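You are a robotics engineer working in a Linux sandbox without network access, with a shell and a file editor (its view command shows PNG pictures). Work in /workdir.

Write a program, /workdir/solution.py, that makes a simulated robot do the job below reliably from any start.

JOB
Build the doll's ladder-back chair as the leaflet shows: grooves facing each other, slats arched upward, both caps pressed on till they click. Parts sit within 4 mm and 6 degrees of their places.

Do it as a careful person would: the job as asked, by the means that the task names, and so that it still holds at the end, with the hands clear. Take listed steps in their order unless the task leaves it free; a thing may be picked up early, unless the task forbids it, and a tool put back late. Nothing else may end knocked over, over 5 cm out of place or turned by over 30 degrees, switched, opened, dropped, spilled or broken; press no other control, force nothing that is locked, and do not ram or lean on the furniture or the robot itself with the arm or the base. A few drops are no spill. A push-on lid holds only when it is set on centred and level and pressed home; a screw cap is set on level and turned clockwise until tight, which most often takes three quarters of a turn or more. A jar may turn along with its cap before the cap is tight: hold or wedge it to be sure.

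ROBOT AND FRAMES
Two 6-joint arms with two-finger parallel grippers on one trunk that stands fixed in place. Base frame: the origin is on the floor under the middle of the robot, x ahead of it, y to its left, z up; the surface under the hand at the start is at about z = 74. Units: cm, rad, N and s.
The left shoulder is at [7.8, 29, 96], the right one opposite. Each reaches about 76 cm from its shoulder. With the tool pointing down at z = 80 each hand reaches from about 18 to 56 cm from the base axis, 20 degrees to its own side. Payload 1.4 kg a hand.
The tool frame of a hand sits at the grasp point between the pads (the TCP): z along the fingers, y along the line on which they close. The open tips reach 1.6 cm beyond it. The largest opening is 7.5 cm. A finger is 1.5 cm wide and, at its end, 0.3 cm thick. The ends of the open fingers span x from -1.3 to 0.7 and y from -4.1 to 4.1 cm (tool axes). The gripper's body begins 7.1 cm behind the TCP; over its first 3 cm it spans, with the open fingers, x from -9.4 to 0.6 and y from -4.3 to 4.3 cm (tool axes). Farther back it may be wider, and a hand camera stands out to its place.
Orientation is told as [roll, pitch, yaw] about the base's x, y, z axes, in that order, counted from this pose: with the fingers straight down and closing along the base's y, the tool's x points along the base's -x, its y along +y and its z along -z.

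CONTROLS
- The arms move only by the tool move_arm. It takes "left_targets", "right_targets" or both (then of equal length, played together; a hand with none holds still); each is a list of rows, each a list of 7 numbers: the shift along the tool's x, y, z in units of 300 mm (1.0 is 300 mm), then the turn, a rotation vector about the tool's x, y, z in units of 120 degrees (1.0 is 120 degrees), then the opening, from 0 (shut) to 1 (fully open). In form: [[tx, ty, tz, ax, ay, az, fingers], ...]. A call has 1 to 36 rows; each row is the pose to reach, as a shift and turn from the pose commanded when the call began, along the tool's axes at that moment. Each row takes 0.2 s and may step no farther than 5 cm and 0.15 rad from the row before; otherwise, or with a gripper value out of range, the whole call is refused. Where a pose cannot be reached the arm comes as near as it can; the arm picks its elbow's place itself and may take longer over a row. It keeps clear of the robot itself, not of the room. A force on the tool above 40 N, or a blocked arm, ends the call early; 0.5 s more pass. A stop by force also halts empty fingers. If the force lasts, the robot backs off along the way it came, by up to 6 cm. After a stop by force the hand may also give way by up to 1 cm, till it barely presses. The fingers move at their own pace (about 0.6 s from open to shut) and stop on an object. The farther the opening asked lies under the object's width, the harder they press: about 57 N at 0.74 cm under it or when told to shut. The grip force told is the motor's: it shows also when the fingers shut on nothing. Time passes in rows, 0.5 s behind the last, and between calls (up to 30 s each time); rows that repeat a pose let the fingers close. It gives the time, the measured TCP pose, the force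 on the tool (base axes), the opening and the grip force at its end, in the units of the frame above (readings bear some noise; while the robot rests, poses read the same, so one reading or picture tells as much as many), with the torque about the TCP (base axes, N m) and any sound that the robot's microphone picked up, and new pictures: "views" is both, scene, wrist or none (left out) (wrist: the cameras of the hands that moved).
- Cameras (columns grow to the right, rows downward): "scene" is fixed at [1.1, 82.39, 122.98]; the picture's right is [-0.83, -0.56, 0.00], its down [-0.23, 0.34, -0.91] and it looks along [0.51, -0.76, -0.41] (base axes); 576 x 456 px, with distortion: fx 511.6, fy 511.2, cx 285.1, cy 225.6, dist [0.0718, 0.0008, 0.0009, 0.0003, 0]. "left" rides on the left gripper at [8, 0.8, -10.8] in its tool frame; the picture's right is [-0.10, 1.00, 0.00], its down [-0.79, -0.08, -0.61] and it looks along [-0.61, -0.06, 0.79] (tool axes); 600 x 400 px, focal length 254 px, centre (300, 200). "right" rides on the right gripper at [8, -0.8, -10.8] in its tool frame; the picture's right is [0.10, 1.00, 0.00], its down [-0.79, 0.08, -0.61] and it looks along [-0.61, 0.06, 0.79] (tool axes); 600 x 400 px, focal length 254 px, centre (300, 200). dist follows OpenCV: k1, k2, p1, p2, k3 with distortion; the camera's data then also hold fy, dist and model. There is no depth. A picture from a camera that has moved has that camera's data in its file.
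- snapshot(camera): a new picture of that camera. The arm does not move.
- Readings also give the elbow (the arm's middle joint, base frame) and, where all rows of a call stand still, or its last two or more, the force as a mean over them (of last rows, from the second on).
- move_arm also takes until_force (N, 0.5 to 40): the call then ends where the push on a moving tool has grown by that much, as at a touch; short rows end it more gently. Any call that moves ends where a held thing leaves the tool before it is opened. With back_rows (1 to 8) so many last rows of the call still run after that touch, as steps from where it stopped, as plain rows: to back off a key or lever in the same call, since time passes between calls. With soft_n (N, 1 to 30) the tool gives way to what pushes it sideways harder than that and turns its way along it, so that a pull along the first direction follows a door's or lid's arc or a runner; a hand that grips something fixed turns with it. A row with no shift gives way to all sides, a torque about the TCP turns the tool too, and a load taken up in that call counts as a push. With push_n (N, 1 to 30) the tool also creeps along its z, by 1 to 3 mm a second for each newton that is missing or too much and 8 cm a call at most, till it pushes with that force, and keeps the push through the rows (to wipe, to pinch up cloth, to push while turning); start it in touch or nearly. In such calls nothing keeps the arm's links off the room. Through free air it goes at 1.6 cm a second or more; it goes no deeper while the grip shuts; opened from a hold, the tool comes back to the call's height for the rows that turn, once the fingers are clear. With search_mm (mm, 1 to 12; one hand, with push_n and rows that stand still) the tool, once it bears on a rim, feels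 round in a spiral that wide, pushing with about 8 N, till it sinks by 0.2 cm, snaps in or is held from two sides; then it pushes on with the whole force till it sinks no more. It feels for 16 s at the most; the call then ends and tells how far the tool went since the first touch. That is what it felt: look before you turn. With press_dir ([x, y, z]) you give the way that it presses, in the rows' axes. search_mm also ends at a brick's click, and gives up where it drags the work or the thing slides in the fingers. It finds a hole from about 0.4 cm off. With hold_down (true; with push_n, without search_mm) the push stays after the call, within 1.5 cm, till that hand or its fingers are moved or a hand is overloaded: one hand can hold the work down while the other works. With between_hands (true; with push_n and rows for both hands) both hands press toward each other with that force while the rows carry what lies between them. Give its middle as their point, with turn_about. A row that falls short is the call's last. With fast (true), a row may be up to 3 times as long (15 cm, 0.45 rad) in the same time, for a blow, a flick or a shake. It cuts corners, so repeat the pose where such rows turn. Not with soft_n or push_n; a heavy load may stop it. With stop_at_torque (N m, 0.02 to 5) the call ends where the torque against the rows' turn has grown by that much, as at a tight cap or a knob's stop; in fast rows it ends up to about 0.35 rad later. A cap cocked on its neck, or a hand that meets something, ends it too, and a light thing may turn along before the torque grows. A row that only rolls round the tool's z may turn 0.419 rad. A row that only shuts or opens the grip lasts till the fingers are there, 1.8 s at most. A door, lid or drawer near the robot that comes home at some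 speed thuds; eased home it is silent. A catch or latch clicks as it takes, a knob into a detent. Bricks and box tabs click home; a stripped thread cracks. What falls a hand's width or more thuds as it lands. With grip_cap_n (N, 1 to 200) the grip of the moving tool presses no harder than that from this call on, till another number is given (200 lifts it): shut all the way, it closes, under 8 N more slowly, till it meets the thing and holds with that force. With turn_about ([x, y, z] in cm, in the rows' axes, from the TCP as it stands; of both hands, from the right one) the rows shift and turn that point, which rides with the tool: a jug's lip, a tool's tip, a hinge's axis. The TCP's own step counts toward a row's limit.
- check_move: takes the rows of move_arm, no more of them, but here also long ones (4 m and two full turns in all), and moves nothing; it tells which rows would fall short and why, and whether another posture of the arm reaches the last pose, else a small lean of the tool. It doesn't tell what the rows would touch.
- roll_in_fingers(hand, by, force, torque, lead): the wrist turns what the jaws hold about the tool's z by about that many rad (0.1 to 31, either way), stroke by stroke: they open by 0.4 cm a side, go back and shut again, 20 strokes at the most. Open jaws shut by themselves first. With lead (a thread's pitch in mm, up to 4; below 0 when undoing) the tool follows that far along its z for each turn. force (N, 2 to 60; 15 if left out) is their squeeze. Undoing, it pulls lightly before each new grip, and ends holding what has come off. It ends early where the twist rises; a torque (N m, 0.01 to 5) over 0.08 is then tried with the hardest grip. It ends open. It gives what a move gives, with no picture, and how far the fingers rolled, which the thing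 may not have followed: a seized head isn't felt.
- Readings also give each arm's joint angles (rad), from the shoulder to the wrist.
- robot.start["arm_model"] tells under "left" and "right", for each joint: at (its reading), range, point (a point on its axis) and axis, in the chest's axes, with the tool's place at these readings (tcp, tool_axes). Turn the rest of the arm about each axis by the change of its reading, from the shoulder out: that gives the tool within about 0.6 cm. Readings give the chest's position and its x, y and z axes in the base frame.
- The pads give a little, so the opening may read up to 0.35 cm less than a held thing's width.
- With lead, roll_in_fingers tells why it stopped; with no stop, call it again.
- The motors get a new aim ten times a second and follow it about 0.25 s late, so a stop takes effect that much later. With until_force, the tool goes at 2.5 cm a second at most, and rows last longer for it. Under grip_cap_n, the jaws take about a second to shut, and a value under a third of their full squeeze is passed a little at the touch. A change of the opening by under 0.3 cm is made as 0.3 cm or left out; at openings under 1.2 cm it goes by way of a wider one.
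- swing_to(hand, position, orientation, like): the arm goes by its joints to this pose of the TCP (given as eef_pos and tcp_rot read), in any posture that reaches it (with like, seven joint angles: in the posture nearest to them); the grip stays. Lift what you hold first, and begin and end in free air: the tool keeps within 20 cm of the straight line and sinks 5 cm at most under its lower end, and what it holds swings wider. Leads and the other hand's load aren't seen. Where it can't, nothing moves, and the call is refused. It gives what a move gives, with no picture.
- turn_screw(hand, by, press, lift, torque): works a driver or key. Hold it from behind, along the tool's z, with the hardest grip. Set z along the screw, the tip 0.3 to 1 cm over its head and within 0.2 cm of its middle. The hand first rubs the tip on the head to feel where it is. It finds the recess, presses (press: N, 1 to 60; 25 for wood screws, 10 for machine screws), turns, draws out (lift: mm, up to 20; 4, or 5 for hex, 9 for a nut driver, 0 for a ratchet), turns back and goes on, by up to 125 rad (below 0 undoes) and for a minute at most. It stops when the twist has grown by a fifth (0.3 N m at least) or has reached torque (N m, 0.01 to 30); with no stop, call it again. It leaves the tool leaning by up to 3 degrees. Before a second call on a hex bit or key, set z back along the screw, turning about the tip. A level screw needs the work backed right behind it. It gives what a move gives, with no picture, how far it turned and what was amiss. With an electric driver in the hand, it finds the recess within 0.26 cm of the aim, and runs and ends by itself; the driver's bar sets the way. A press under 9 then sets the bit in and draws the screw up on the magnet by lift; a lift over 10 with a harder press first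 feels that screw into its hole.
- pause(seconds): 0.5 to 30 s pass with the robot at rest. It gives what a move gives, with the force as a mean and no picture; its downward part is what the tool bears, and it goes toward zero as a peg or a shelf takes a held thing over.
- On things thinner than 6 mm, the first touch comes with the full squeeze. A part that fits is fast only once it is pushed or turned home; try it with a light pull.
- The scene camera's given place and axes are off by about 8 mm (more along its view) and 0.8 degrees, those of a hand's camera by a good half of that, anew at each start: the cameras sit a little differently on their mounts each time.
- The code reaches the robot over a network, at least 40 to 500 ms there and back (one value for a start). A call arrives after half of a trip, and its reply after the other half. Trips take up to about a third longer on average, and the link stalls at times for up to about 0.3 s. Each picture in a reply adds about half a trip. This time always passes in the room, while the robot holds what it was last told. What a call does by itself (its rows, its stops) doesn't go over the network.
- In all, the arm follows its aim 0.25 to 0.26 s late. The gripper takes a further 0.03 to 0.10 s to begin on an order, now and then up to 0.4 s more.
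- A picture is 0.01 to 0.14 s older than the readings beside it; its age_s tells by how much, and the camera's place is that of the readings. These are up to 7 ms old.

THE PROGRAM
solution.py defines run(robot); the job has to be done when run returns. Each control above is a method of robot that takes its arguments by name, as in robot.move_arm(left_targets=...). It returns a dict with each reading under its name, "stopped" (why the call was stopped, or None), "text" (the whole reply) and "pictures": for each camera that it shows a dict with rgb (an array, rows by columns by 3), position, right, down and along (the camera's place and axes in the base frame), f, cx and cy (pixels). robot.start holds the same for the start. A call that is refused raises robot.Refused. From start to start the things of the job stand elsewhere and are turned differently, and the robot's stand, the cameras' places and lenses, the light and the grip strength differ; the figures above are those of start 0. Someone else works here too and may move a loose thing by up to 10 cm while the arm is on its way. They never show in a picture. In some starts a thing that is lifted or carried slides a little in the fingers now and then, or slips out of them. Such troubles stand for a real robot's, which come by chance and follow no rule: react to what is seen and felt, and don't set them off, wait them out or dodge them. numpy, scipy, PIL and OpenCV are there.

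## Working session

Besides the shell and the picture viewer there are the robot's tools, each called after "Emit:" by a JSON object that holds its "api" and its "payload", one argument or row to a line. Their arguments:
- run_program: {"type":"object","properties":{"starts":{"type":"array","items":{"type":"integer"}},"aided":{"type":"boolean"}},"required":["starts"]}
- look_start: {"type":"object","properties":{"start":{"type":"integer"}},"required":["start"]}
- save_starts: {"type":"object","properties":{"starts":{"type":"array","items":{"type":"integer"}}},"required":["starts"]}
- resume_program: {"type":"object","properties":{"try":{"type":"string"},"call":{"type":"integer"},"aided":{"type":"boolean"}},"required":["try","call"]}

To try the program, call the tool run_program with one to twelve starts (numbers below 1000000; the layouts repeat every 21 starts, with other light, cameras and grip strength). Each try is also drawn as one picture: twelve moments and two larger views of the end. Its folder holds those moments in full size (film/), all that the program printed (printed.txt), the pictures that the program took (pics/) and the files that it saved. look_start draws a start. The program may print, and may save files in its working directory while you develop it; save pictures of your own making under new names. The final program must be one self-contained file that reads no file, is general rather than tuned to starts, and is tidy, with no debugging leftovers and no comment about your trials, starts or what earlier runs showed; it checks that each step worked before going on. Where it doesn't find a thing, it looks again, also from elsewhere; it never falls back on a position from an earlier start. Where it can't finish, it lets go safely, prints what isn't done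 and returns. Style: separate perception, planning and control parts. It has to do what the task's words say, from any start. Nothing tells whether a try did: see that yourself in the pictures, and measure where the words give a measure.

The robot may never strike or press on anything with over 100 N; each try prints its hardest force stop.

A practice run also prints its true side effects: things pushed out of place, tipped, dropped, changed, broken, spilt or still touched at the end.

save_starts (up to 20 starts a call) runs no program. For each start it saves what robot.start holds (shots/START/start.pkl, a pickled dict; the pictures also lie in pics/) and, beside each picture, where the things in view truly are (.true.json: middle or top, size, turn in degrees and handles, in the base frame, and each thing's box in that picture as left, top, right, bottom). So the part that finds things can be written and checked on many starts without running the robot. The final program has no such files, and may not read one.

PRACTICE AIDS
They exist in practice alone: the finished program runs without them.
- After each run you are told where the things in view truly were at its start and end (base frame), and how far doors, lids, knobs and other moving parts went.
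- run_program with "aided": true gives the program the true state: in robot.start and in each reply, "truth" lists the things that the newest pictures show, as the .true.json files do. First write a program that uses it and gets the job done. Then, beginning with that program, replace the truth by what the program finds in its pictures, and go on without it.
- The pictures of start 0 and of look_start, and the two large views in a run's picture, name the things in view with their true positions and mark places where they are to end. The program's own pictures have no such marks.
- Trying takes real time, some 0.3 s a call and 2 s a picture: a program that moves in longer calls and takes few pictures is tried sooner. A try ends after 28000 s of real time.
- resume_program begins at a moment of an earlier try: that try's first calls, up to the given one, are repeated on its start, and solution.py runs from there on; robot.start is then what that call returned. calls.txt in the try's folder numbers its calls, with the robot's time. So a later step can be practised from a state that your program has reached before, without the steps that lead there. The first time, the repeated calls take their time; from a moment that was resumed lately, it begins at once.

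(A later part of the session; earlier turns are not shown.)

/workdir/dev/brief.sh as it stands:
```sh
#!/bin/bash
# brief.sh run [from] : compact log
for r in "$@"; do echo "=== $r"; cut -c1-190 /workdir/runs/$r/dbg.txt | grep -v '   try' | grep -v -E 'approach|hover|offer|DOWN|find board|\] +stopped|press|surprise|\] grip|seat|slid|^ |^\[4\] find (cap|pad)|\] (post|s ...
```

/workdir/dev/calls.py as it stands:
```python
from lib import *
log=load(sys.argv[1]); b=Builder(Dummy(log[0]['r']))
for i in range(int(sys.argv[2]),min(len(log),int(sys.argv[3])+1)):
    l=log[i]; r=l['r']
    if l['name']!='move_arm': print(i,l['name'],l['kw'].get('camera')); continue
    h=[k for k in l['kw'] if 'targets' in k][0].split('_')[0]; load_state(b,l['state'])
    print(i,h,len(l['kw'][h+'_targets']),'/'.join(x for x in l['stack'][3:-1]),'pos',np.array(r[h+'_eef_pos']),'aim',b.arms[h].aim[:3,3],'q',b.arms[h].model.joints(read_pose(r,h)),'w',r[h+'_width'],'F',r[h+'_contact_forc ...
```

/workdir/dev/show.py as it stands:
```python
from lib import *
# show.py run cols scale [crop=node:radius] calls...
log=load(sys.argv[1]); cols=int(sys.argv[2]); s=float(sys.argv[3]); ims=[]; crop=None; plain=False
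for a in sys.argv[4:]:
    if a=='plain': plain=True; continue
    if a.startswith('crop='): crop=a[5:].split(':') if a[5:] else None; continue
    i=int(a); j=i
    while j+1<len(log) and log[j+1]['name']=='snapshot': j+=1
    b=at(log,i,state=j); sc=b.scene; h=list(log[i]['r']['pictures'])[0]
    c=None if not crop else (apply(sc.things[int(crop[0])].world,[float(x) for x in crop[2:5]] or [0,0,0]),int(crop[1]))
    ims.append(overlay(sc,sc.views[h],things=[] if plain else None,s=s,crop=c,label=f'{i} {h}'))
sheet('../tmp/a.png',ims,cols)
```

```bash
cd /workdir/dev && for r in 21 28 30 29 26; do echo == $r; sed -n '/\] pad right/,$p' ../runs/015_start$r/dbg.txt | grep -E 'DOWN|sits pad|poke|TROUBLE|pad right' | head -n 14 | sed -E 's/ False.*//' | cut -c1-100; done
```

```text
== 21
[380] pad right [   0.28   -0.      2.43 -179.32    0.     15.69] 0.0
[410] DOWN [ 0.07  0.01 -0.29] [ 0.1 -0.1  0.4] paL50
[420] sits pad 0.06 0.79
[424] sits pad 0.06 0.49
== 28
[428] pad right [   0.28   -0.      2.43 -179.32    0.     15.69] 0.0
[431] TROUBLE the pad is not where it was
[435] pad right [   0.28   -0.      2.43 -179.32    0.     15.69] 0.0
[463] DOWN [ 0.07 -0.08 -0.23] [-1.7 -2.6  3.1] paL56
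[472] sits pad 0.04 0.92
[476] sits pad 0.06 1.0
== 30
[305] pad right [ -0.28   0.     2.43   0.   170.     0.  ] 0.0
[333] DOWN [0.08 0.08 0.02] [-0.4 -0.5  1. ] slL22
[342] DOWN [ 0.24 -0.12  0.05] [-1.2  0.1  3.7] slL37
[348] DOWN [ 0.1  -0.09 -0.36] [-0.2 -1.   2.8] paL51
[358] sits pad 0.36 5.71
[358] poke right [  0.     1.03   3.28 104.09 104.09 -37.89]
[375] sits pad 0.36 6.48
[375] poke right [  0.     1.03   3.28 104.09 104.09 -37.89]
[389] sits pad 0.31 5.61
[389] poke right [  0.     1.03   3.28 104.09 104.09 -37.89]
[400] TROUBLE the pad does not lie flat in the seat
[409] sits pad 0.03 0.77
[413] sits pad 0.04 0.71
== 29
[407] pad right [   0.28   -0.      2.43 -179.32    0.     15.69] 0.0
[434] DOWN [0.22 0.1  0.1 ] [0.6 0.  3.7] slL41
[440] DOWN [ 0.27 -0.04  0.09] [-0.4 -1.   3.8] slL40
[446] DOWN [ 0.04  0.17 -0.46] [1.1 0.5 1.5] paL63
[456] sits pad 0.5 5.72
[456] poke right [  -0.     -1.03    3.28 -104.09  104.09   37.89]
[471] sits pad 0.37 2.11
[471] poke left [  -0.     -1.03    3.28 -104.09  104.09   37.89]
[486] sits pad 0.44 7.46
[486] TROUBLE no hand gets at the pad
[495] sits pad 0.52 5.91
[495] poke right [  -0.     -1.03    3.28 -104.09  104.09   37.89]
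[509] sits pad 0.46 5.82
[509] poke right [  -0.     -1.03    3.28 -104.09  104.09   37.89]
== 26
[826] pad right [ -0.28   0.     2.43   0.   170.     0.  ] 0.0
[852] DOWN [ 0.03 -0.04 -0.28] [-1.2 -1.5  3.4] slL38
[862] sits pad 0.34 6.86
[862] poke left [  0.     1.03   3.28 104.09 104.09 -37.89]
[877] sits pad 0.31 5.99
[877] poke right [  0.     1.03   3.28 104.09 104.09 -37.89]
[892] sits pad 0.32 6.89
[892] poke left [  0.     1.03   3.28 104.09 104.09 -37.89]
[903] TROUBLE the pad does not lie flat in the seat
[912] sits pad 0.04 1.39
[916] sits pad 0.05 1.04
```

```bash
cd /workdir/dev && python calls.py 015_start29 440 470 | cut -c1-150 | awk '/snapshot/{printf "%s%s ",$1,substr($3,1,1); next}{print ""; printf "%s ",$0}' | cut -c1-170; python show.py 015_start29 4 3.5 plain crop=0:52:0:0:9 445 446 450 451 455 456 470 471
```

```text
440r 
441 right 10 fit_pad/lay_in_pad/engage/settle pos [35.93 -0.12 85.64] aim [35.84 -0.35 85.54] q [ 0.85  0.45  1.55 -2.34  0.06  1.  ] w 5.52 F [0.1, - 442l 443r 
444 right 25 fit_pad/lay_in_pad/engage/follow pos [36.09 -0.14 84.76] aim [35.9  -0.41 84.61] q [ 0.85  0.47  1.56 -2.37  0.06  1.  ] w 5.52 F [1.1, 0 445l 446r 
447 right 5 fit_pad/lay_in_pad/glide pos [36.04 -0.1  84.77] aim [35.41 -0.5  84.71] q [ 0.85  0.46  1.57 -2.38  0.06  1.  ] w 5.52 F [1.3, 1.0, 1.7]  
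448 right 2 fit_pad/lay_in_pad/let_go/open pos [36.04 -0.08 84.86] aim [35.41 -0.5  84.71] q [ 0.85  0.45  1.58 -2.39  0.06  1.  ] w 6.3 F [0.9, 0.4,  
449 right 5 fit_pad/lay_in_pad/withdraw/glide pos [34.98 -1.5  87.46] aim [35.15 -1.34 88.52] q [ 0.84  0.37  1.58 -2.28  0.06  1.  ] w 6.3 F [-0.4, 0 450l 451r 
452 right 24 fit_pad/examine/face_chair/reach/follow pos [31.16 -7.37 90.59] aim [31.09 -7.77 91.04] q [ 0.84  0.19  1.68 -2.08 -0.43 -0.92] w 0.0 F [ 
453 right 6 fit_pad/examine/face_chair/reach/follow pos [31.68 -7.92 88.96] aim [31.6  -8.19 88.84] q [ 0.84  0.18  1.77 -2.16 -0.5  -1.2 ] w 0.0 F [0 
454 left 8 fit_pad/examine/watch/travel/follow pos [39.82 14.1  91.43] aim [39.8  14.19 90.69] q [-0.46  0.42  1.32 -1.9   0.08  0.11] w 0.0 F [-2.7,  455l 456r 
457 left 11 fit_pad/push_home/approach/reach/rest/travel/follow pos [ 28.97  25.8  103.22] aim [ 28.66  25.87 102.88] q [-0.19 -0.09  1.45 -1.5   0.07 
458 right 9 fit_pad/push_home/approach/reach/follow pos [35.49 -0.42 88.43] aim [35.26 -0.43 88.23] q [ 0.89  0.22  1.86 -2.76 -0.39 -0.53] w 0.0 F [0 
459 right 8 fit_pad/push_home/approach/settle pos [35.18 -0.23 87.44] aim [35.11 -0.43 87.31] q [ 0.9   0.24  1.9  -2.82 -0.4  -0.52] w 0.0 F [0.3, 0. 460r 
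461 right 8 fit_pad/push_home/approach/settle pos [34.92 -0.3  85.89] aim [34.9  -0.54 85.81] q [ 0.91  0.26  1.96 -2.92 -0.4  -0.52] w 0.0 F [0.4, 0. 462r 
463 right 5 fit_pad/push_home/glide pos [35.23 -0.02 85.68] aim [34.92 -0.56 84.91] q [ 0.9   0.27  1.97 -2.97 -0.4  -0.52] w 0.0 F [-1.0, -0.4, 2.2]  
464 right 7 fit_pad/push_home/press pos [34.98  0.14 85.65] aim [33.21 -1.53 83.9 ] q [ 0.92  0.26  1.99 -3.   -0.41 -0.54] w 0.0 F [2.0, 0.1, 4.4]  
465 right 6 fit_pad/push_home/withdraw/glide pos [34.67 -0.6  87.5 ] aim [34.91 -0.55 88.42] q [ 0.91  0.2   1.97 -2.89 -0.4  -0.54] w 0.0 F [0.3, 0.4 466l 467r 
468 right 7 fit_pad/examine/face_chair/reach/follow pos [31.31  3.25 93.06] aim [31.13  3.3  93.22] q [ 0.93  0.29  1.48 -2.26 -0.09 -0.28] w 0.0 F [- 
469 left 9 fit_pad/examine/watch/travel/follow pos [40.45 17.26 93.94] aim [40.16 17.21 92.88] q [-0.35  0.04  1.76 -2.36  0.01  0.04] w 0.0 F [-0.8,  470l 
```

View /workdir/tmp/a.png

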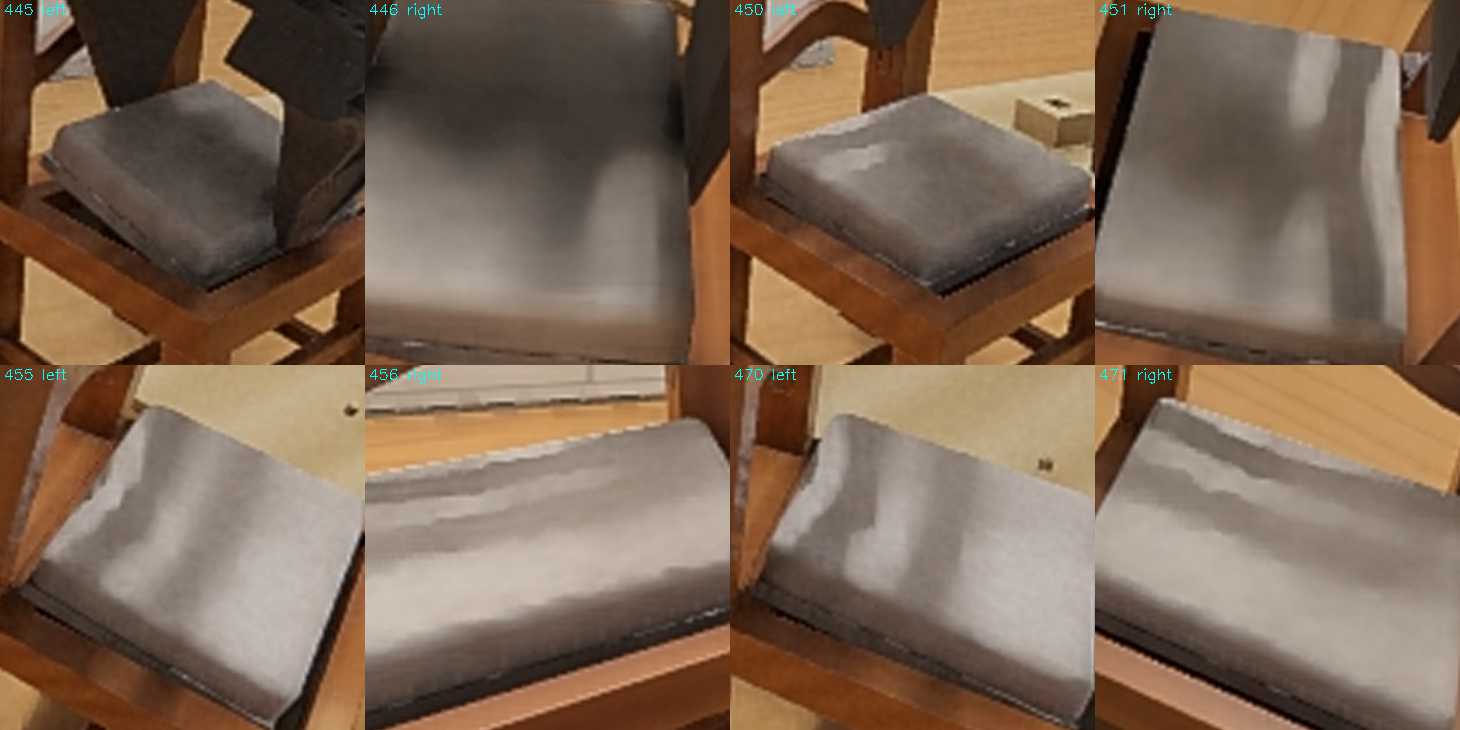

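```bash
cd /workdir/dev && ./brief.sh 015_start26 | sed -n '/^\[47[0-9]\]/,/^\[72[0-9]\]/p' | grep -v -E 'gauge|view|sits' | cut -c1-140; ./brief.sh 015_start28 | grep -B2 -A3 'TROUBLE the \(cap\|fing\|pad\)' | cut -c1-140;  ./brief.sh 015_start31 | sed -n '/slipped/,$p' | grep -v -E 'view|sits' | cut -c1-140 | head -n 14
```

```text
[474] astray ['post']
[474] TROUBLE the post is not where it was put
[482] astray ['post']
[482] TROUBLE the post is not where it was
[486] find post True [ 52.68 -24.18  75.48] -65.87 90.84
[494] TROUBLE stopped in row 4 (right hand): the force on the tool passed its limit at 40 N 
[508] hand over right [39.89  9.75 97.19] [ 0.93  0.35  2.02 -3.87 -0.08  0.52] [   0.      0.     10.2  -168.04    0.     64.51]
[548] TROUBLE the left hand has no free way
[701] TROUBLE the left hand has fallen short
[710] TROUBLE the left hand is not where it should be
[780]     heard: snap
[821]     heard: snap
[862] poke left [  0.     1.03   3.28 104.09 104.09 -37.89]
[877] poke right [  0.     1.03   3.28 104.09 104.09 -37.89]
[892] poke left [  0.     1.03   3.28 104.09 104.09 -37.89]
[903] astray ['slat']
[354]     heard: snap
[363] astray ['cap']
[363] TROUBLE the cap is not where it was
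[368] find cap True [51.2  20.53 75.72] -91.62 86.0
[376] TROUBLE the fingers did not close on the cap
[381] find cap False [51.62 20.25 75.72] -94.69 86.0
[385] find cap False [51.61 20.25 75.72] -94.68 86.0
[389] find cap True [ 58.67 -23.23  76.02] -0.1 0.0
--
[423]     heard: snap
[431] astray ['pad']
[431] TROUBLE the pad is not where it was
[435] find pad True [ 48.92 -33.06  75.64] 132.11 0.0
[446] gauge [0.67 0.63]
[449] gauge [0.66 0.57]
[469] TROUBLE the slat has slipped out
[473] find slat True [45.2  22.82 74.98] -102.28 89.65
[484] gauge [0.78]
[484] hand over left [ 33.86 -13.51 105.43] [-0.81  0.21  1.87 -3.43 -0.34  1.7 ] [   0.59   -0.      3.38 -167.48    0.     65.97
[487] gauge [0.81 0.44 0.42]
[506] gauge [0.81 0.56 0.32]
[508] gauge [0.76 0.73 0.65]
[511] TROUBLE the right hand has fallen short
[512] TROUBLE the right hand has fallen short
[517] gauge [0.75 0.71 0.66 0.49]
[519] gauge [0.73 0.69 0.51]
[522] TROUBLE the right hand has fallen short
[523] lay down right [ 37.12 -19.4   74.21]
[525] TROUBLE the right hand has no free way
```

```bash
cd /workdir/dev && cat > cl.sh <<'EOF'
#!/bin/bash
python calls.py "$@" | awk '/snapshot/{printf " %s%s",$1,substr($3,1,1); next}{print ""; gsub(/ +/," "); gsub(/\[ /,"["); gsub(/ \]/,"]"); gsub(/fit_[a-z]*\/|take\/|\/follow|thread_slat\//,""); printf "%s",$0}'; echo
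EOF
chmod +x cl.sh; ./cl.sh 015_start26 478 495; sed -n '/^\[486\]/,/^\[495\]/p' ../runs/015_start26/dbg.txt | grep -E 'approach|post r' | cut -c1-110; ./cl.sh 015_start28 359 376; sed -n '/^\[358\]/,/^\[377\]/p' ../runs/015_start28/dbg.txt | cut -c1-130;  ./cl.sh 015_start28 429 431;  python show.py 015_start28 3 .8 363 367 368 371 373 431
```

```text
 478l 479r
480 right 10 pick/approach/reach pos [45.66 -24.9 94.8] aim [45.48 -24.97 94.28] q [0.13 0.01 1.85 -2.63 0.01 0.03] w 4.19 F [-0.3, 0.4, 0.2] 
481 right 8 pick/approach/settle pos [45.41 -24.95 93.82] aim [45.34 -25.02 93.42] q [0.13 0.01 1.89 -2.68 0.01 0.03] w 4.19 F [-0.1, 0.5, -0.4]  482r
483 left 2 survey/search/reach pos [28.34 25.89 103.16] aim [28.39 25.83 103.31] q [-0.18 -0.17 1.52 -1.55 0.02 0.09] w 0.0 F [-0.4, 0.2, -1.3] 
484 right 11 survey/search/reach pos [27.42 -26.24 103.19] aim [27.53 -26.34 103.42] q [0.16 -0.26 1.59 -1.59 0.01 -0.05] w 0.0 F [0.4, -0.1, -0.4]  485l 486r
487 right 15 pick/approach/reach pos [47.54 -24.71 80.5] aim [47.56 -24.9 79.95] q [0.1 0.51 1.71 -2.69 0.07 0.] w 3.29 F [-0.3, 0.3, 0.8] 
488 right 8 pick/approach/settle pos [47.72 -24.87 79.62] aim [47.49 -24.97 79.11] q [0.1 0.53 1.72 -2.72 0.07 0.01] w 3.29 F [0.7, -0.6, 0.7]  489r
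490 right 9 pick/approach/settle pos [47.78 -24.99 77.19] aim [47.52 -25.09 76.65] q [0.1 0.59 1.75 -2.82 0.05 0.] w 3.29 F [-0.4, 0.0, 0.0]  491r
492 right 4 pick/glide pos [47.76 -25.01 76.69] aim [47.49 -25.08 76.19] q [0.1 0.6 1.75 -2.83 0.05 0.] w 3.29 F [0.0, 0.3, 0.9] 
493 right 5 pick/grip pos [47.8 -25.02 76.83] aim [47.8 -25.02 76.83] q [0.1 0.6 1.75 -2.83 0.05 0.] w 1.43 F [-0.2, -0.2, 1.2] STOP
494 right 2 pick/grip/open pos [47.83 -25. 76.85] aim [47.8 -25.02 76.83] q [0.1 0.6 1.75 -2.83 0.05 0.] w 3.29 F [0.5, -0.3, 0.1] 
495 right 5 glide pos [47.26 -25.09 79.67] aim [47.63 -25.1 80.31] q [0.1 0.53 1.71 -2.69 0.05 0.] w 3.29 F [-1.0, -0.9, -0.4] 
[486] post right [   1.15   -0.      2.47   94.05   -0.   -153.48] 0.0
[489] approach post [-1.05  0.18 -2.23 -0.89  0.36  0.  ] paR59 poR74 boR75 caR78
[491] approach post [-0.05 -0.02 -0.06 -0.34 -0.01  0.27] paR63 poR73 boR73 caR79
[499] post right [   1.15   -0.      4.27   94.05   -0.   -153.48] 0.0
[502] approach post [-1.05  0.15 -2.   -0.15  0.12  0.66] poR75 paR58 boR74 caR77
[504] approach post [ 0.21  0.05  0.02 -0.13  0.1  -0.37] poR75 paR61 boR73 caR77
[514] approach post [-0.22 -0.35 -4.79  0.45  0.54  0.92] poL82 slL74 slL74 slL77 boL81 poL84 caL81
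[516] approach post [ 0.1   0.11  0.05 -0.64  0.07 -0.55] poL81 slL77 slL76 slL76 boL79 poL84 caL79
[556] approach post [-4.01  0.78 -6.25 -2.04  0.93  1.2 ] frL77 poL82 boL79 boL78 paL70 caL77
[558] approach post [-0.52  0.23 -0.83 -1.04  0.2   0.46] poL84 boL79 frL79 boL74
[560] approach post [-0.21  0.08 -0.22 -0.26  0.18  0.22] poL85 boL79 frL77 boL76
[562] approach post [-0.03 -0.07 -0.02 -0.09 -0.19 -0.1 ] poL85 boL77 frL77 boL70
[592] approach slat [-1.81  0.05 -2.39  1.29  0.49 -0.78] slL81 slL78 slL81 boL78 caL79
[594] approach slat [ 0.05  0.1   0.24 -0.37  0.06 -0.07] slL81 slL78 slL82 boL79 caL78
[596] approach slat [ 0.1  -0.06 -0.02  0.14 -0.09  0.17] slL82 slL79 slL82 boL79 caL79
[652] approach slat [-2.13 -0.28 -3.04  2.44  0.82 -0.96] slL81 slL76 boL79 caL81
[654] approach slat [-0.05 -0.1  -0.16  0.48  0.   -0.04] slL81 slL79 boL81 caL78
[693] approach slat [-2.27 -0.6  -3.1   2.43  0.84 -1.15] slL80 boL80 caL78
[695] approach slat [0.08 0.05 0.12 0.01 0.05 0.11] slL82 boL79 caL73
[701]     left hand out of reach, approached as far as the arm can: row 9 (row 9: the arm would meet the other
[748] approach cap [-2.07  0.69 -3.79 -1.29 -1.52  0.53] boL80 boL80 caL81 caL72
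[750] approach cap [-0.01 -0.12  0.06 -0.15  0.19 -0.26] boL79 boL84 caL76 caL69
[788] approach cap [-1.91  0.   -2.86  0.5  -0.41  1.42] paR74 boR73 caR79
[790] approach cap [ 0.06  0.1  -0.2  -0.72 -0.47 -1.57] paR60 boR76 caR76
[829] approach pad [-0.94  0.12 -2.95 -0.24 -1.3   0.39] paR63 boR78 boR80
[831] approach pad [-0.    0.04 -0.04  0.21 -0.05 -0.19] paR66 boR79 boR81
[866] approach pad [-1.67 -0.03 -1.88  1.85  0.03 -1.76] frL80 paL78 poL83 poL81 slL80 slL79 boL83 boL79
[868] approach pad [ 0.02  0.06 -0.08 -0.12  0.11  0.03] frL77 paL76 poL83 poL83 slL82 slL77 boL82 boL83
[881] approach pad [-1.13 -0.11 -0.93  0.83 -0.3  -0.81] frR72 paR67 poR81 poR77 slR77 slR68 boR78 boR75
[883] approach pad [-0.1   0.01  0.08  0.17  0.05  0.07] frR71 paR70 poR80 poR77 slR77 slR70 boR78 boR80
[896] approach pad [-1.   -0.13 -1.19  0.46  0.79 -0.66] frL77 paL77 poL84 poL82 slL81 slL80 boL82 boL81
[898] approach pad [-0.    0.11  0.06 -0.14 -0.04  0.01] frL77 paL76 poL84 poL84 slL81 slL74 boL83 boL83
 359r
360 right 25 pick/approach/reach pos [49.89 -21.97 85.81] aim [49.83 -22. 85.6] q [0.04 0.67 1.2 -2.12 0.28 -0.35] w 4.0 F [-3.0, -1.1, -0.9] 
361 right 11 pick/approach/reach pos [59.55 -24.48 80.6] aim [59.26 -24.42 79.91] q [-0.02 1.13 0.58 -2. 0.29 -0.48] w 4.0 F [0.0, 0.0, 0.9] 
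362 right 9 pick/approach/settle pos [59.43 -24.22 79.91] aim [59.12 -24.34 79.09] q [-0.02 1.2 0.48 -1.92 0.3 -0.47] w 4.0 F [-0.4, -1.2, -0.1]  363r
364 left 6 glide pos [39.17 4.15 106.7] aim [39.28 4.23 106.52] q [-0.66 0.33 0.89 -1.72 0.03 0.12] w 3.68 F [0.1, 1.0, 0.1] 
365 left 12 survey/search/reach pos [28.41 25.31 104.49] aim [28.17 25.4 104.4] q [-0.2 -0.24 1.52 -1.58 0.02 0.12] w 0.0 F [0.8, 0.2, 0.7] 
366 right 19 survey/search/reach pos [28.97 -25.85 103.58] aim [28.3 -25.84 103.31] q [0.16 -0.15 1.49 -1.55 0.02 -0.03] w 0.0 F [1.3, -1.0, 0.0]  367l 368r
369 left 17 pick/approach/reach pos [50.43 20.89 81.32] aim [50.68 20.37 81.2] q [-0.29 0.59 1.56 -2.52 -0.01 -1.25] w 4.0 F [-1.4, -0.2, -0.3] 
370 left 8 pick/approach/settle pos [50.81 20.1 80.89] aim [50.68 20.09 80.27] q [-0.31 0.6 1.56 -2.55 -0.01 -1.25] w 4.0 F [0.2, -0.8, 1.1]  371l
372 left 10 pick/approach/settle pos [51.04 20.08 77.49] aim [50.84 20.02 76.91] q [-0.31 0.69 1.59 -2.67 0.02 -1.25] w 4.0 F [0.4, 0.1, 2.1]  373l
374 left 5 pick/glide pos [51.03 20.03 77.44] aim [50.8 19.96 76.57] q [-0.32 0.68 1.6 -2.67 0.02 -1.29] w 4.0 F [-1.9, -1.0, 5.0] 
375 left 6 pick/grip pos [51.38 19.92 77.53] aim [50.8 19.96 76.57] q [-0.32 0.68 1.6 -2.7 0.02 -1.28] w 2.92 F [-0.2, -0.1, 2.3] 
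376 left 2 pick/grip/open pos [51.36 19.92 77.5] aim [50.8 19.96 76.57] q [-0.32 0.68 1.6 -2.7 0.02 -1.28] w 4.0 F [1.2, 0.5, 2.2] 

429 right 28 lay_in_pad/pick/approach/reach pos [46.31 -41.56 81.09] aim [46. -41.51 80.5] q [-0.31 0.68 1.34 -2.21 -0.05 -0.5] w 7.5 F [-0.5, 0.0, 0.5] 
430 right 8 lay_in_pad/pick/approach/settle pos [46.43 -41.44 80.27] aim [46.09 -41.46 79.73] q [-0.3 0.7 1.34 -2.22 -0.07 -0.51] w 7.5 F [-0.3, 0.7, 0.0]  431r
```

View /workdir/tmp/a.png

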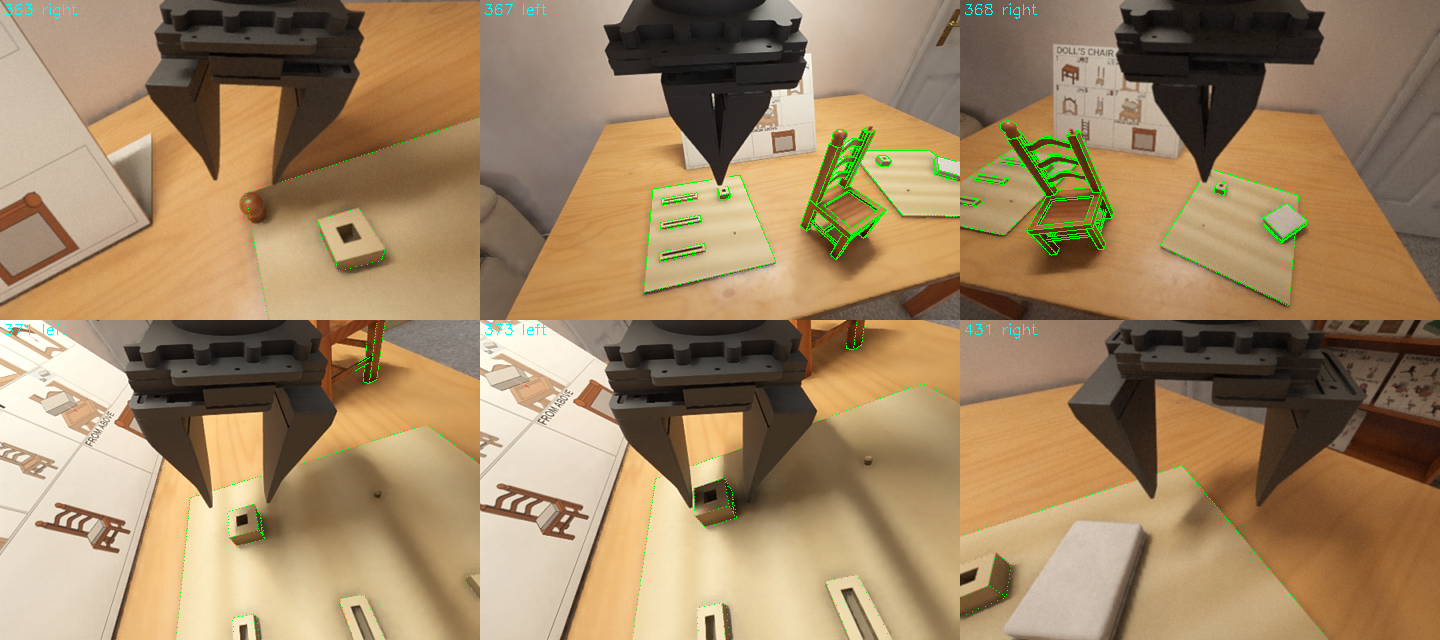

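```bash
cd /workdir; wc -l src/*; cat src/p0_geometry.py src/p1_models.py
```

```text
   136 src/p0_geometry.py
   236 src/p1_models.py
   411 src/p2_perception.py
   259 src/p2b_scene.py
    66 src/p3a_kin.py
   399 src/p3b_planner.py
   146 src/p4_control.py
   274 src/p5_handling.py
   254 src/p6_job.py
  2181 total
"""Builds the doll's ladder-back chair with two arms.

The parts of this file, in order: geometry, models, perception, planning,
control and the job itself. Lengths are in cm, forces in N, joint angles in
rad and all other angles in degrees. A pose is a 4 x 4 matrix.
"""
import itertools
import re
from collections import namedtuple
from functools import cached_property

import cv2
import numpy as np
from scipy.spatial import ConvexHull
from scipy.spatial.distance import cdist
from scipy.spatial.transform import Rotation

SIDES = ('left', 'right')
TABLE_Z = 74.0


class Trouble(Exception):
    """A step did not work out; the message says how."""


def other_side(side):
    return SIDES[1 - SIDES.index(side)]


# =============================================================================
# Geometry
# =============================================================================

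FINGERS_DOWN = np.diag([-1.0, 1.0, -1.0, 1.0])
X, Y, Z = np.eye(3)


def pose(rotation, position):
    T = np.eye(4)
    T[:3, :3], T[:3, 3] = rotation, position
    return T


def shift(x=0.0, y=0.0, z=0.0):
    return pose(np.eye(3), (x, y, z))


def from_twist(twist):
    """The pose of a shift and a rotation vector (rad), given as six numbers."""
    return pose(cv2.Rodrigues(np.array(twist[3:], float))[0], twist[:3])


def to_twist(T):
    return np.r_[T[:3, 3], Rotation.from_matrix(T[:3, :3]).as_rotvec()]


def turn(axis, degrees):
    return pose(cv2.Rodrigues(unit(axis) * np.radians(degrees))[0], 0.0)


def about(point, T):
    """The motion T, carried out about a point instead of the origin."""
    return shift(*point) @ T @ shift(*-np.asarray(point))


def inverse(T):
    return pose(T[:3, :3].T, -T[:3, :3].T @ T[:3, 3])


def apply(T, points):
    return np.asarray(points) @ T[:3, :3].T + T[:3, 3]


def unit(vector):
    return np.asarray(vector, float) / np.linalg.norm(vector)


def heading(vector):
    return np.degrees(np.arctan2(vector[1], vector[0]))


def wrap(degrees):
    return (degrees + 180.0) % 360.0 - 180.0


def tilt(T):
    return np.degrees(np.arccos(np.clip(T[2, 2], -1.0, 1.0)))


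def gap(A, B):
    """Distance and angle between two poses."""
    twist = to_twist(inverse(A) @ B)
    return np.linalg.norm(twist[:3]), np.degrees(np.linalg.norm(twist[3:]))


def tool_pose(position, yaw, pitch):
    """Fingers down, then swung up by `pitch` toward the heading `yaw`."""
    return shift(*position) @ turn(Z, yaw) @ turn(Y, -pitch) @ FINGERS_DOWN


def tool_poses(yaws, pitches, rolls):
    """A stack of poses at the origin, turned as by `tool_pose` and then rolled about the fingers."""
    poses = np.tile(np.eye(4), (len(yaws), 1, 1))
    poses[:, :3, :3] = Rotation.from_euler('ZYZ', np.c_[yaws, -pitches, -rolls], degrees=True).as_matrix()
    return poses @ FINGERS_DOWN


def corners(*ranges):
    return np.array(list(itertools.product(*ranges)), float)


def circle(radius, z, count):
    angles = np.arange(count) * 2 * np.pi / count
    return np.c_[radius * np.cos(angles), radius * np.sin(angles), np.full(count, z)]


def raised(T, height):
    return shift(z=height) @ T


def on_table(T):
    return shift(*T[:2, 3], TABLE_Z) @ turn(Z, heading(T[:3, 0]))


def between(A, B, share):
    return A @ from_twist(share * to_twist(inverse(A) @ B))


def slide(start, spot, angle, share=1.0):
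    """A thing's pose on its straight way to a spot while it turns about the vertical by an angle."""
    return shift(*share * (spot - start[:3, 3])) @ about(start[:3, 3], turn(Z, share * angle)) @ start


def level_with(rest, T):
    """The pose that is as high and as tilted as `rest`, but placed and turned as T is."""
    return slide(rest, np.r_[T[:2, 3], rest[2, 3]], heading((T @ inverse(rest))[:3, 0]))


# =============================================================================
# Models
# =============================================================================
# A part's origin is the middle of its underside. The chair's back is at +y,
# a post's groove faces its +x, and a slat's length lies along its x.

SEAT_Z = 8.5
SOCKET_X, SOCKET_Y = 4.2, 3.59
RECESS_X, RECESS_Y, RECESS_Z = 3.86, (-3.59, 2.11), 7.95
POST_HALF, TENON, GROOVE_FOOT, POST_TOP, PIN_TOP = 0.735, 1.81, 3.8, 14.8, 15.7
SLAT_OUTER, BAND_END, SLAT_HEIGHT = 3.84, 3.43, 3.6
BALL_RADIUS, BALL_Z, COLLAR_RADIUS = 0.94, 1.55, 0.84
PAD_X, PAD_Y, PAD_TOP = 3.78, 2.78, 1.67
BOARD_TOP = 0.8

# Where the parts belong: posts, slats and pad in the frame, a cap on its post.
SOCKETS = [shift(m * SOCKET_X, SOCKET_Y, SEAT_Z - TENON) @ turn(Z, 90 + 90 * m) for m in (-1, 1)]
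GROOVES_TOP = shift(0, SOCKET_Y, SEAT_Z - TENON + POST_TOP)
RUNGS = [shift(0, SOCKET_Y, SEAT_Z - TENON + GROOVE_FOOT + level * SLAT_HEIGHT) for level in range(3)]
SEAT = shift(0, np.mean(RECESS_Y), RECESS_Z)
ON_PIN = shift(z=POST_TOP)
EITHER_WAY = [turn(Z, 0), turn(Z, 180)]


class Shape:
    """Convex solids, which hide and block, and the edges that a camera sees."""

    def __init__(self, spacing=0.15):
        self.spacing, self.solids, self.lines = spacing, [], []

    def solid(self, points):
        self.solids.append(np.array(points, float))

    def line(self, *points):
        self.lines += zip(points, points[1:])

    def ring(self, xs, ys, z):
        self.line(*[(xs[i], ys[j], z) for i, j in ((0, 0), (1, 0), (1, 1), (0, 1), (0, 0))])

    def uprights(self, xs, ys, zs):
        for x, y in itertools.product(xs, ys):
            self.line((x, y, zs[0]), (x, y, zs[1]))

    def box(self, xs, ys, zs, rings=(0, 1)):
        self.solid(corners(xs, ys, zs))
        self.uprights(xs, ys, zs)
        for end in rings:
            self.ring(xs, ys, zs[end])

    @cached_property
    def vertices(self):
        return np.vstack(self.solids)

    @cached_property
    def centre(self):
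        return (self.vertices.min(0) + self.vertices.max(0)) / 2

    @cached_property
    def radius(self):
        return np.linalg.norm(self.vertices - self.centre, axis=1).max()

    @cached_property
    def faces(self):
        """The planes of all solids, and the index at which each solid's begin."""
        planes = [np.unique(ConvexHull(solid).equations.round(5), axis=0) for solid in self.solids]
        return np.vstack(planes), np.cumsum([0] + [len(p) for p in planes[:-1]])

    @cached_property
    def skin(self):
        """Points spread over the surface, for distance checks."""
        lines = [(solid[a], solid[b]) for solid in self.solids for face in ConvexHull(solid).simplices
                 for a, b in itertools.combinations(face, 2)]
        points = np.vstack([self.vertices, sample_lines(lines, 0.7)[0]])
        return points[np.unique(np.floor(points / (4 * self.spacing)), axis=0, return_index=True)[1]]

    @cached_property
    def edges(self):
        return sample_lines(self.lines, self.spacing)

    def outline(self, eye):
        """Points on the edges, the step to the next point, and each point's edge."""
        return self.edges

    def distance(self, points):
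        planes, starts = self.faces
        return np.maximum.reduceat(points @ planes[:, :3].T + planes[:, 3], starts, axis=1).min(1)

    def hides(self, eye, points, grow):
        """Which of the points are hidden from the eye, with the solids grown a little."""
        planes, starts = self.faces
        rate = (points - eye) @ planes[:, :3].T + 1e-12
        hit = (grow - planes[:, :3] @ eye - planes[:, 3]) / rate
        enter = np.maximum.reduceat(np.where(rate < 0, hit, -np.inf), starts, axis=1)
        leave = np.minimum.reduceat(np.where(rate > 0, hit, np.inf), starts, axis=1)
        return ((enter < leave) & (enter > 0) & (enter < 1)).any(1)


def sample_lines(lines, spacing):
    lines = np.array(lines, float)
    spans = lines[:, 1] - lines[:, 0]
    counts = np.maximum(1, np.round(np.linalg.norm(spans, axis=1) / spacing)).astype(int)
    edge = np.repeat(np.arange(len(lines)), counts)
    along = np.concatenate([(np.arange(count) + 0.5) / count for count in counts])
    return lines[edge, 0] + along[:, None] * spans[edge], (spans / counts[:, None])[edge], edge


class CapShape(Shape):
    """A ball on a collar; its outline depends on where it is seen from."""

    def __init__(self):
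        super().__init__(0.1)
        self.solid(np.vstack([circle(COLLAR_RADIUS, z, 12) for z in (0, 0.95)]))
        ball = np.vstack([circle(np.cos(a), np.sin(a), 8) for a in np.radians([-70, -35, 0, 35, 70])])
        self.solid(ball * BALL_RADIUS + BALL_Z * Z)

    def outline(self, eye):
        toward = eye - BALL_Z * Z
        sine = min(BALL_RADIUS / np.linalg.norm(toward), 1.0)
        across = unit(np.cross(toward, Z) + 1e-9 * X)
        axes = np.array([across, np.cross(unit(toward), across), unit(toward)])
        ball = BALL_RADIUS * circle(np.sqrt(1 - sine ** 2), sine, 40) @ axes + BALL_Z * Z
        lines = [pair for loop in (ball, circle(COLLAR_RADIUS, 0, 40)) for pair in zip(loop, np.roll(loop, 1, 0))]
        lines += [(foot, foot + 0.95 * Z) for foot in (across * COLLAR_RADIUS, -across * COLLAR_RADIUS)]
        points, steps, edge = sample_lines(lines, self.spacing)
        return points, steps, np.where(edge < 80, edge // 5, edge)


def frame_shape():
    shape = Shape()
    wide, deep, under = 4.99, 4.38, 7.25
    shape.ring((-wide, wide), (-deep, deep), SEAT_Z)
    for z in (SEAT_Z, RECESS_Z):
        shape.ring((-RECESS_X, RECESS_X), RECESS_Y, z)
    shape.line((-wide, 2.82, under), (-wide, -deep, under), (wide, -deep, under), (wide, 2.82, under))
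    shape.line((-3.46, deep, under), (3.46, deep, under))
    shape.solid(corners((-wide, wide), (-deep, deep), (under, RECESS_Z)))
    for m, inner in zip((-1, 1), RECESS_Y):
        shape.solid(corners((-wide, wide), (inner, m * deep), (under, SEAT_Z)))
        shape.solid(corners((m * RECESS_X, m * wide), (-deep, deep), (under, SEAT_Z)))
        shape.ring((m * SOCKET_X - 0.475, m * SOCKET_X + 0.475), (SOCKET_Y - 0.475, SOCKET_Y + 0.475), SEAT_Z)
        shape.uprights([m * wide], (-deep, deep), (under, SEAT_Z))
        shape.box((m * 3.46, m * wide), (2.82, deep), (0, under), rings=[0])
        shape.box((m * 3.84, m * 4.89), (-4.32, -3.15), (0, under), rings=[0])
        shape.solid(corners((m * 4.09, m * 4.51), (-3.15, 2.82), (2.64, 3.29)))
        for x, z in itertools.product((m * 4.09, m * 4.51), (2.64, 3.29)):
            shape.line((x, -3.15, z), (x, 2.82, z))
    for x, ys, zs in ((4.09, (-0.33, 0.1), (2.77, 3.17)), (3.81, (-3.92, -3.45), (4.05, 4.7))):
        shape.solid(corners((-x, x), ys, zs))
        for y, z in itertools.product(ys, zs):
            shape.line((-x, y, z), (x, y, z))
    return shape


def post_shape():
    shape = Shape()
    half, tenon, slot, floor, foot = POST_HALF, 0.445, 0.26, 0.31, GROOVE_FOOT
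    square = (-half, half)
    shape.box((-tenon, tenon), (-tenon, tenon), (0, TENON), rings=[0])
    shape.ring(square, square, TENON)
    shape.uprights(square, square, (TENON, POST_TOP))
    shape.line((-half, half, POST_TOP), (-half, -half, POST_TOP))
    shape.line((half, slot, foot), (half, -slot, foot))
    shape.solid(corners((-half, floor), square, (TENON, POST_TOP)))
    shape.solid(corners(square, square, (TENON, foot)))
    shape.solid(np.vstack([circle(0.25, z, 8) for z in (POST_TOP, PIN_TOP)]))
    for m in (-1, 1):
        shape.line(*[(x, m * y, POST_TOP) for x, y in ((-half, half), (half, half), (half, slot), (floor, slot))])
        shape.line((half, m * slot, foot), (half, m * slot, POST_TOP))
        shape.solid(corners(square, (m * slot, m * half), (TENON, POST_TOP)))
    return shape


def slat_band(x):
    """The heights of the lower and upper edge of a slat's arched band."""
    arch = 0.5 + 0.5 * np.cos(np.pi * x / BAND_END)
    return np.array([0.9 + 1.17 * arch, 2.08 + 1.27 * arch])


def slat_shape():
    shape = Shape()
    faces, outer = (-0.2, 0.2), SLAT_OUTER
    for m in (-1, 1):
        shape.solid(corners((m * BAND_END, m * outer), faces, (0, SLAT_HEIGHT)))
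        shape.uprights([m * outer], faces, (0, SLAT_HEIGHT))
        for z, band in zip((0, SLAT_HEIGHT), slat_band(BAND_END)):
            shape.ring((m * BAND_END, m * outer), faces, z)
            shape.uprights([m * BAND_END], faces, (z, band))
    xs = np.linspace(-BAND_END, BAND_END, 13)
    curves = [np.c_[xs, np.full(13, y), zs] for y in faces for zs in slat_band(xs)]
    for curve in curves:
        shape.line(*curve)
    for k in range(12):
        shape.solid(np.vstack([curve[k:k + 2] + [-0.03 * X, 0.03 * X] for curve in curves]))
    return shape


def pad_shape():
    shape = Shape()
    shape.box((-PAD_X, PAD_X), (-PAD_Y, PAD_Y), (0, 0.55))
    shape.box((-3.71, 3.71), (-2.72, 2.72), (0.55, PAD_TOP), rings=[1])
    return shape


def board_shape(holder, racks):
    shape = Shape(0.3)
    shape.solid(corners((-12, 12), (-12.5, 12.5), (0, BOARD_TOP)))
    shape.ring((-12, 12), (-12.5, 12.5), BOARD_TOP)
    for (x, y), long, wide, top in [(holder, 1.27, 1.27, 2.58)] + [(rack, 4.39, 0.73, 1.58) for rack in racks]:
        shape.box((x - long, x + long), (y - wide, y + wide), (BOARD_TOP, top))
    return shape


def finger_shape(m):
    """The finger on the side m of the tool's y, with its pad at y = 0."""
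    shape = Shape()
    front = np.array([(0.62, 0.26, 1.6), (0.72, 0.41, 0.3), (0.72, 0.67, -1.18), (0.75, 2.19, -4.84)]) * (1, m, 1)
    back = np.array([(0.6, 0, 1.6), (-0.57, 0, 1.58), (-2.59, 0, -1.11), (-3.83, 0, -3.14)])
    shape.line(*front[::-1], *back)
    shape.solid(np.vstack([front[:3], front[:3] * (1, 0, 1), back[:3], back[:3] + 0.26 * m * Y]))
    shape.solid(np.vstack([front[2:], front[2:] * (1, 0, 1), back[2:], back[2:] + 0.5 * m * Y,
                           corners((-7.0, 0.7), (0, 2.5 * m), [-7.0]), [(0.7, 2.5 * m, -5.8)]]))
    return shape


def palm_shape(camera):
    """The gripper's body with the wrist, the camera and its stalk."""
    shape = Shape(0.3)
    shape.solid(corners((-9.4, 0.6), (-4.3, 4.3), (-10.2, -7.0)))
    shape.solid(corners((-7.0, 0.7), (-3.5, 3.5), (-7.0, -6.0)))
    shape.solid(np.vstack([circle(4.0, z, 8) for z in (-21, -10)]) - 4.4 * X)
    lens = apply(camera, corners((-1.2, 1.2), (-1.2, 1.2), (-2.2, 0.6)))
    shape.solid(lens)
    shape.solid(np.vstack([corners(*[(c - 0.6, c + 0.6) for c in end]) for end in ((-1.5, 0, -13), lens.mean(0))]))
    return shape
```

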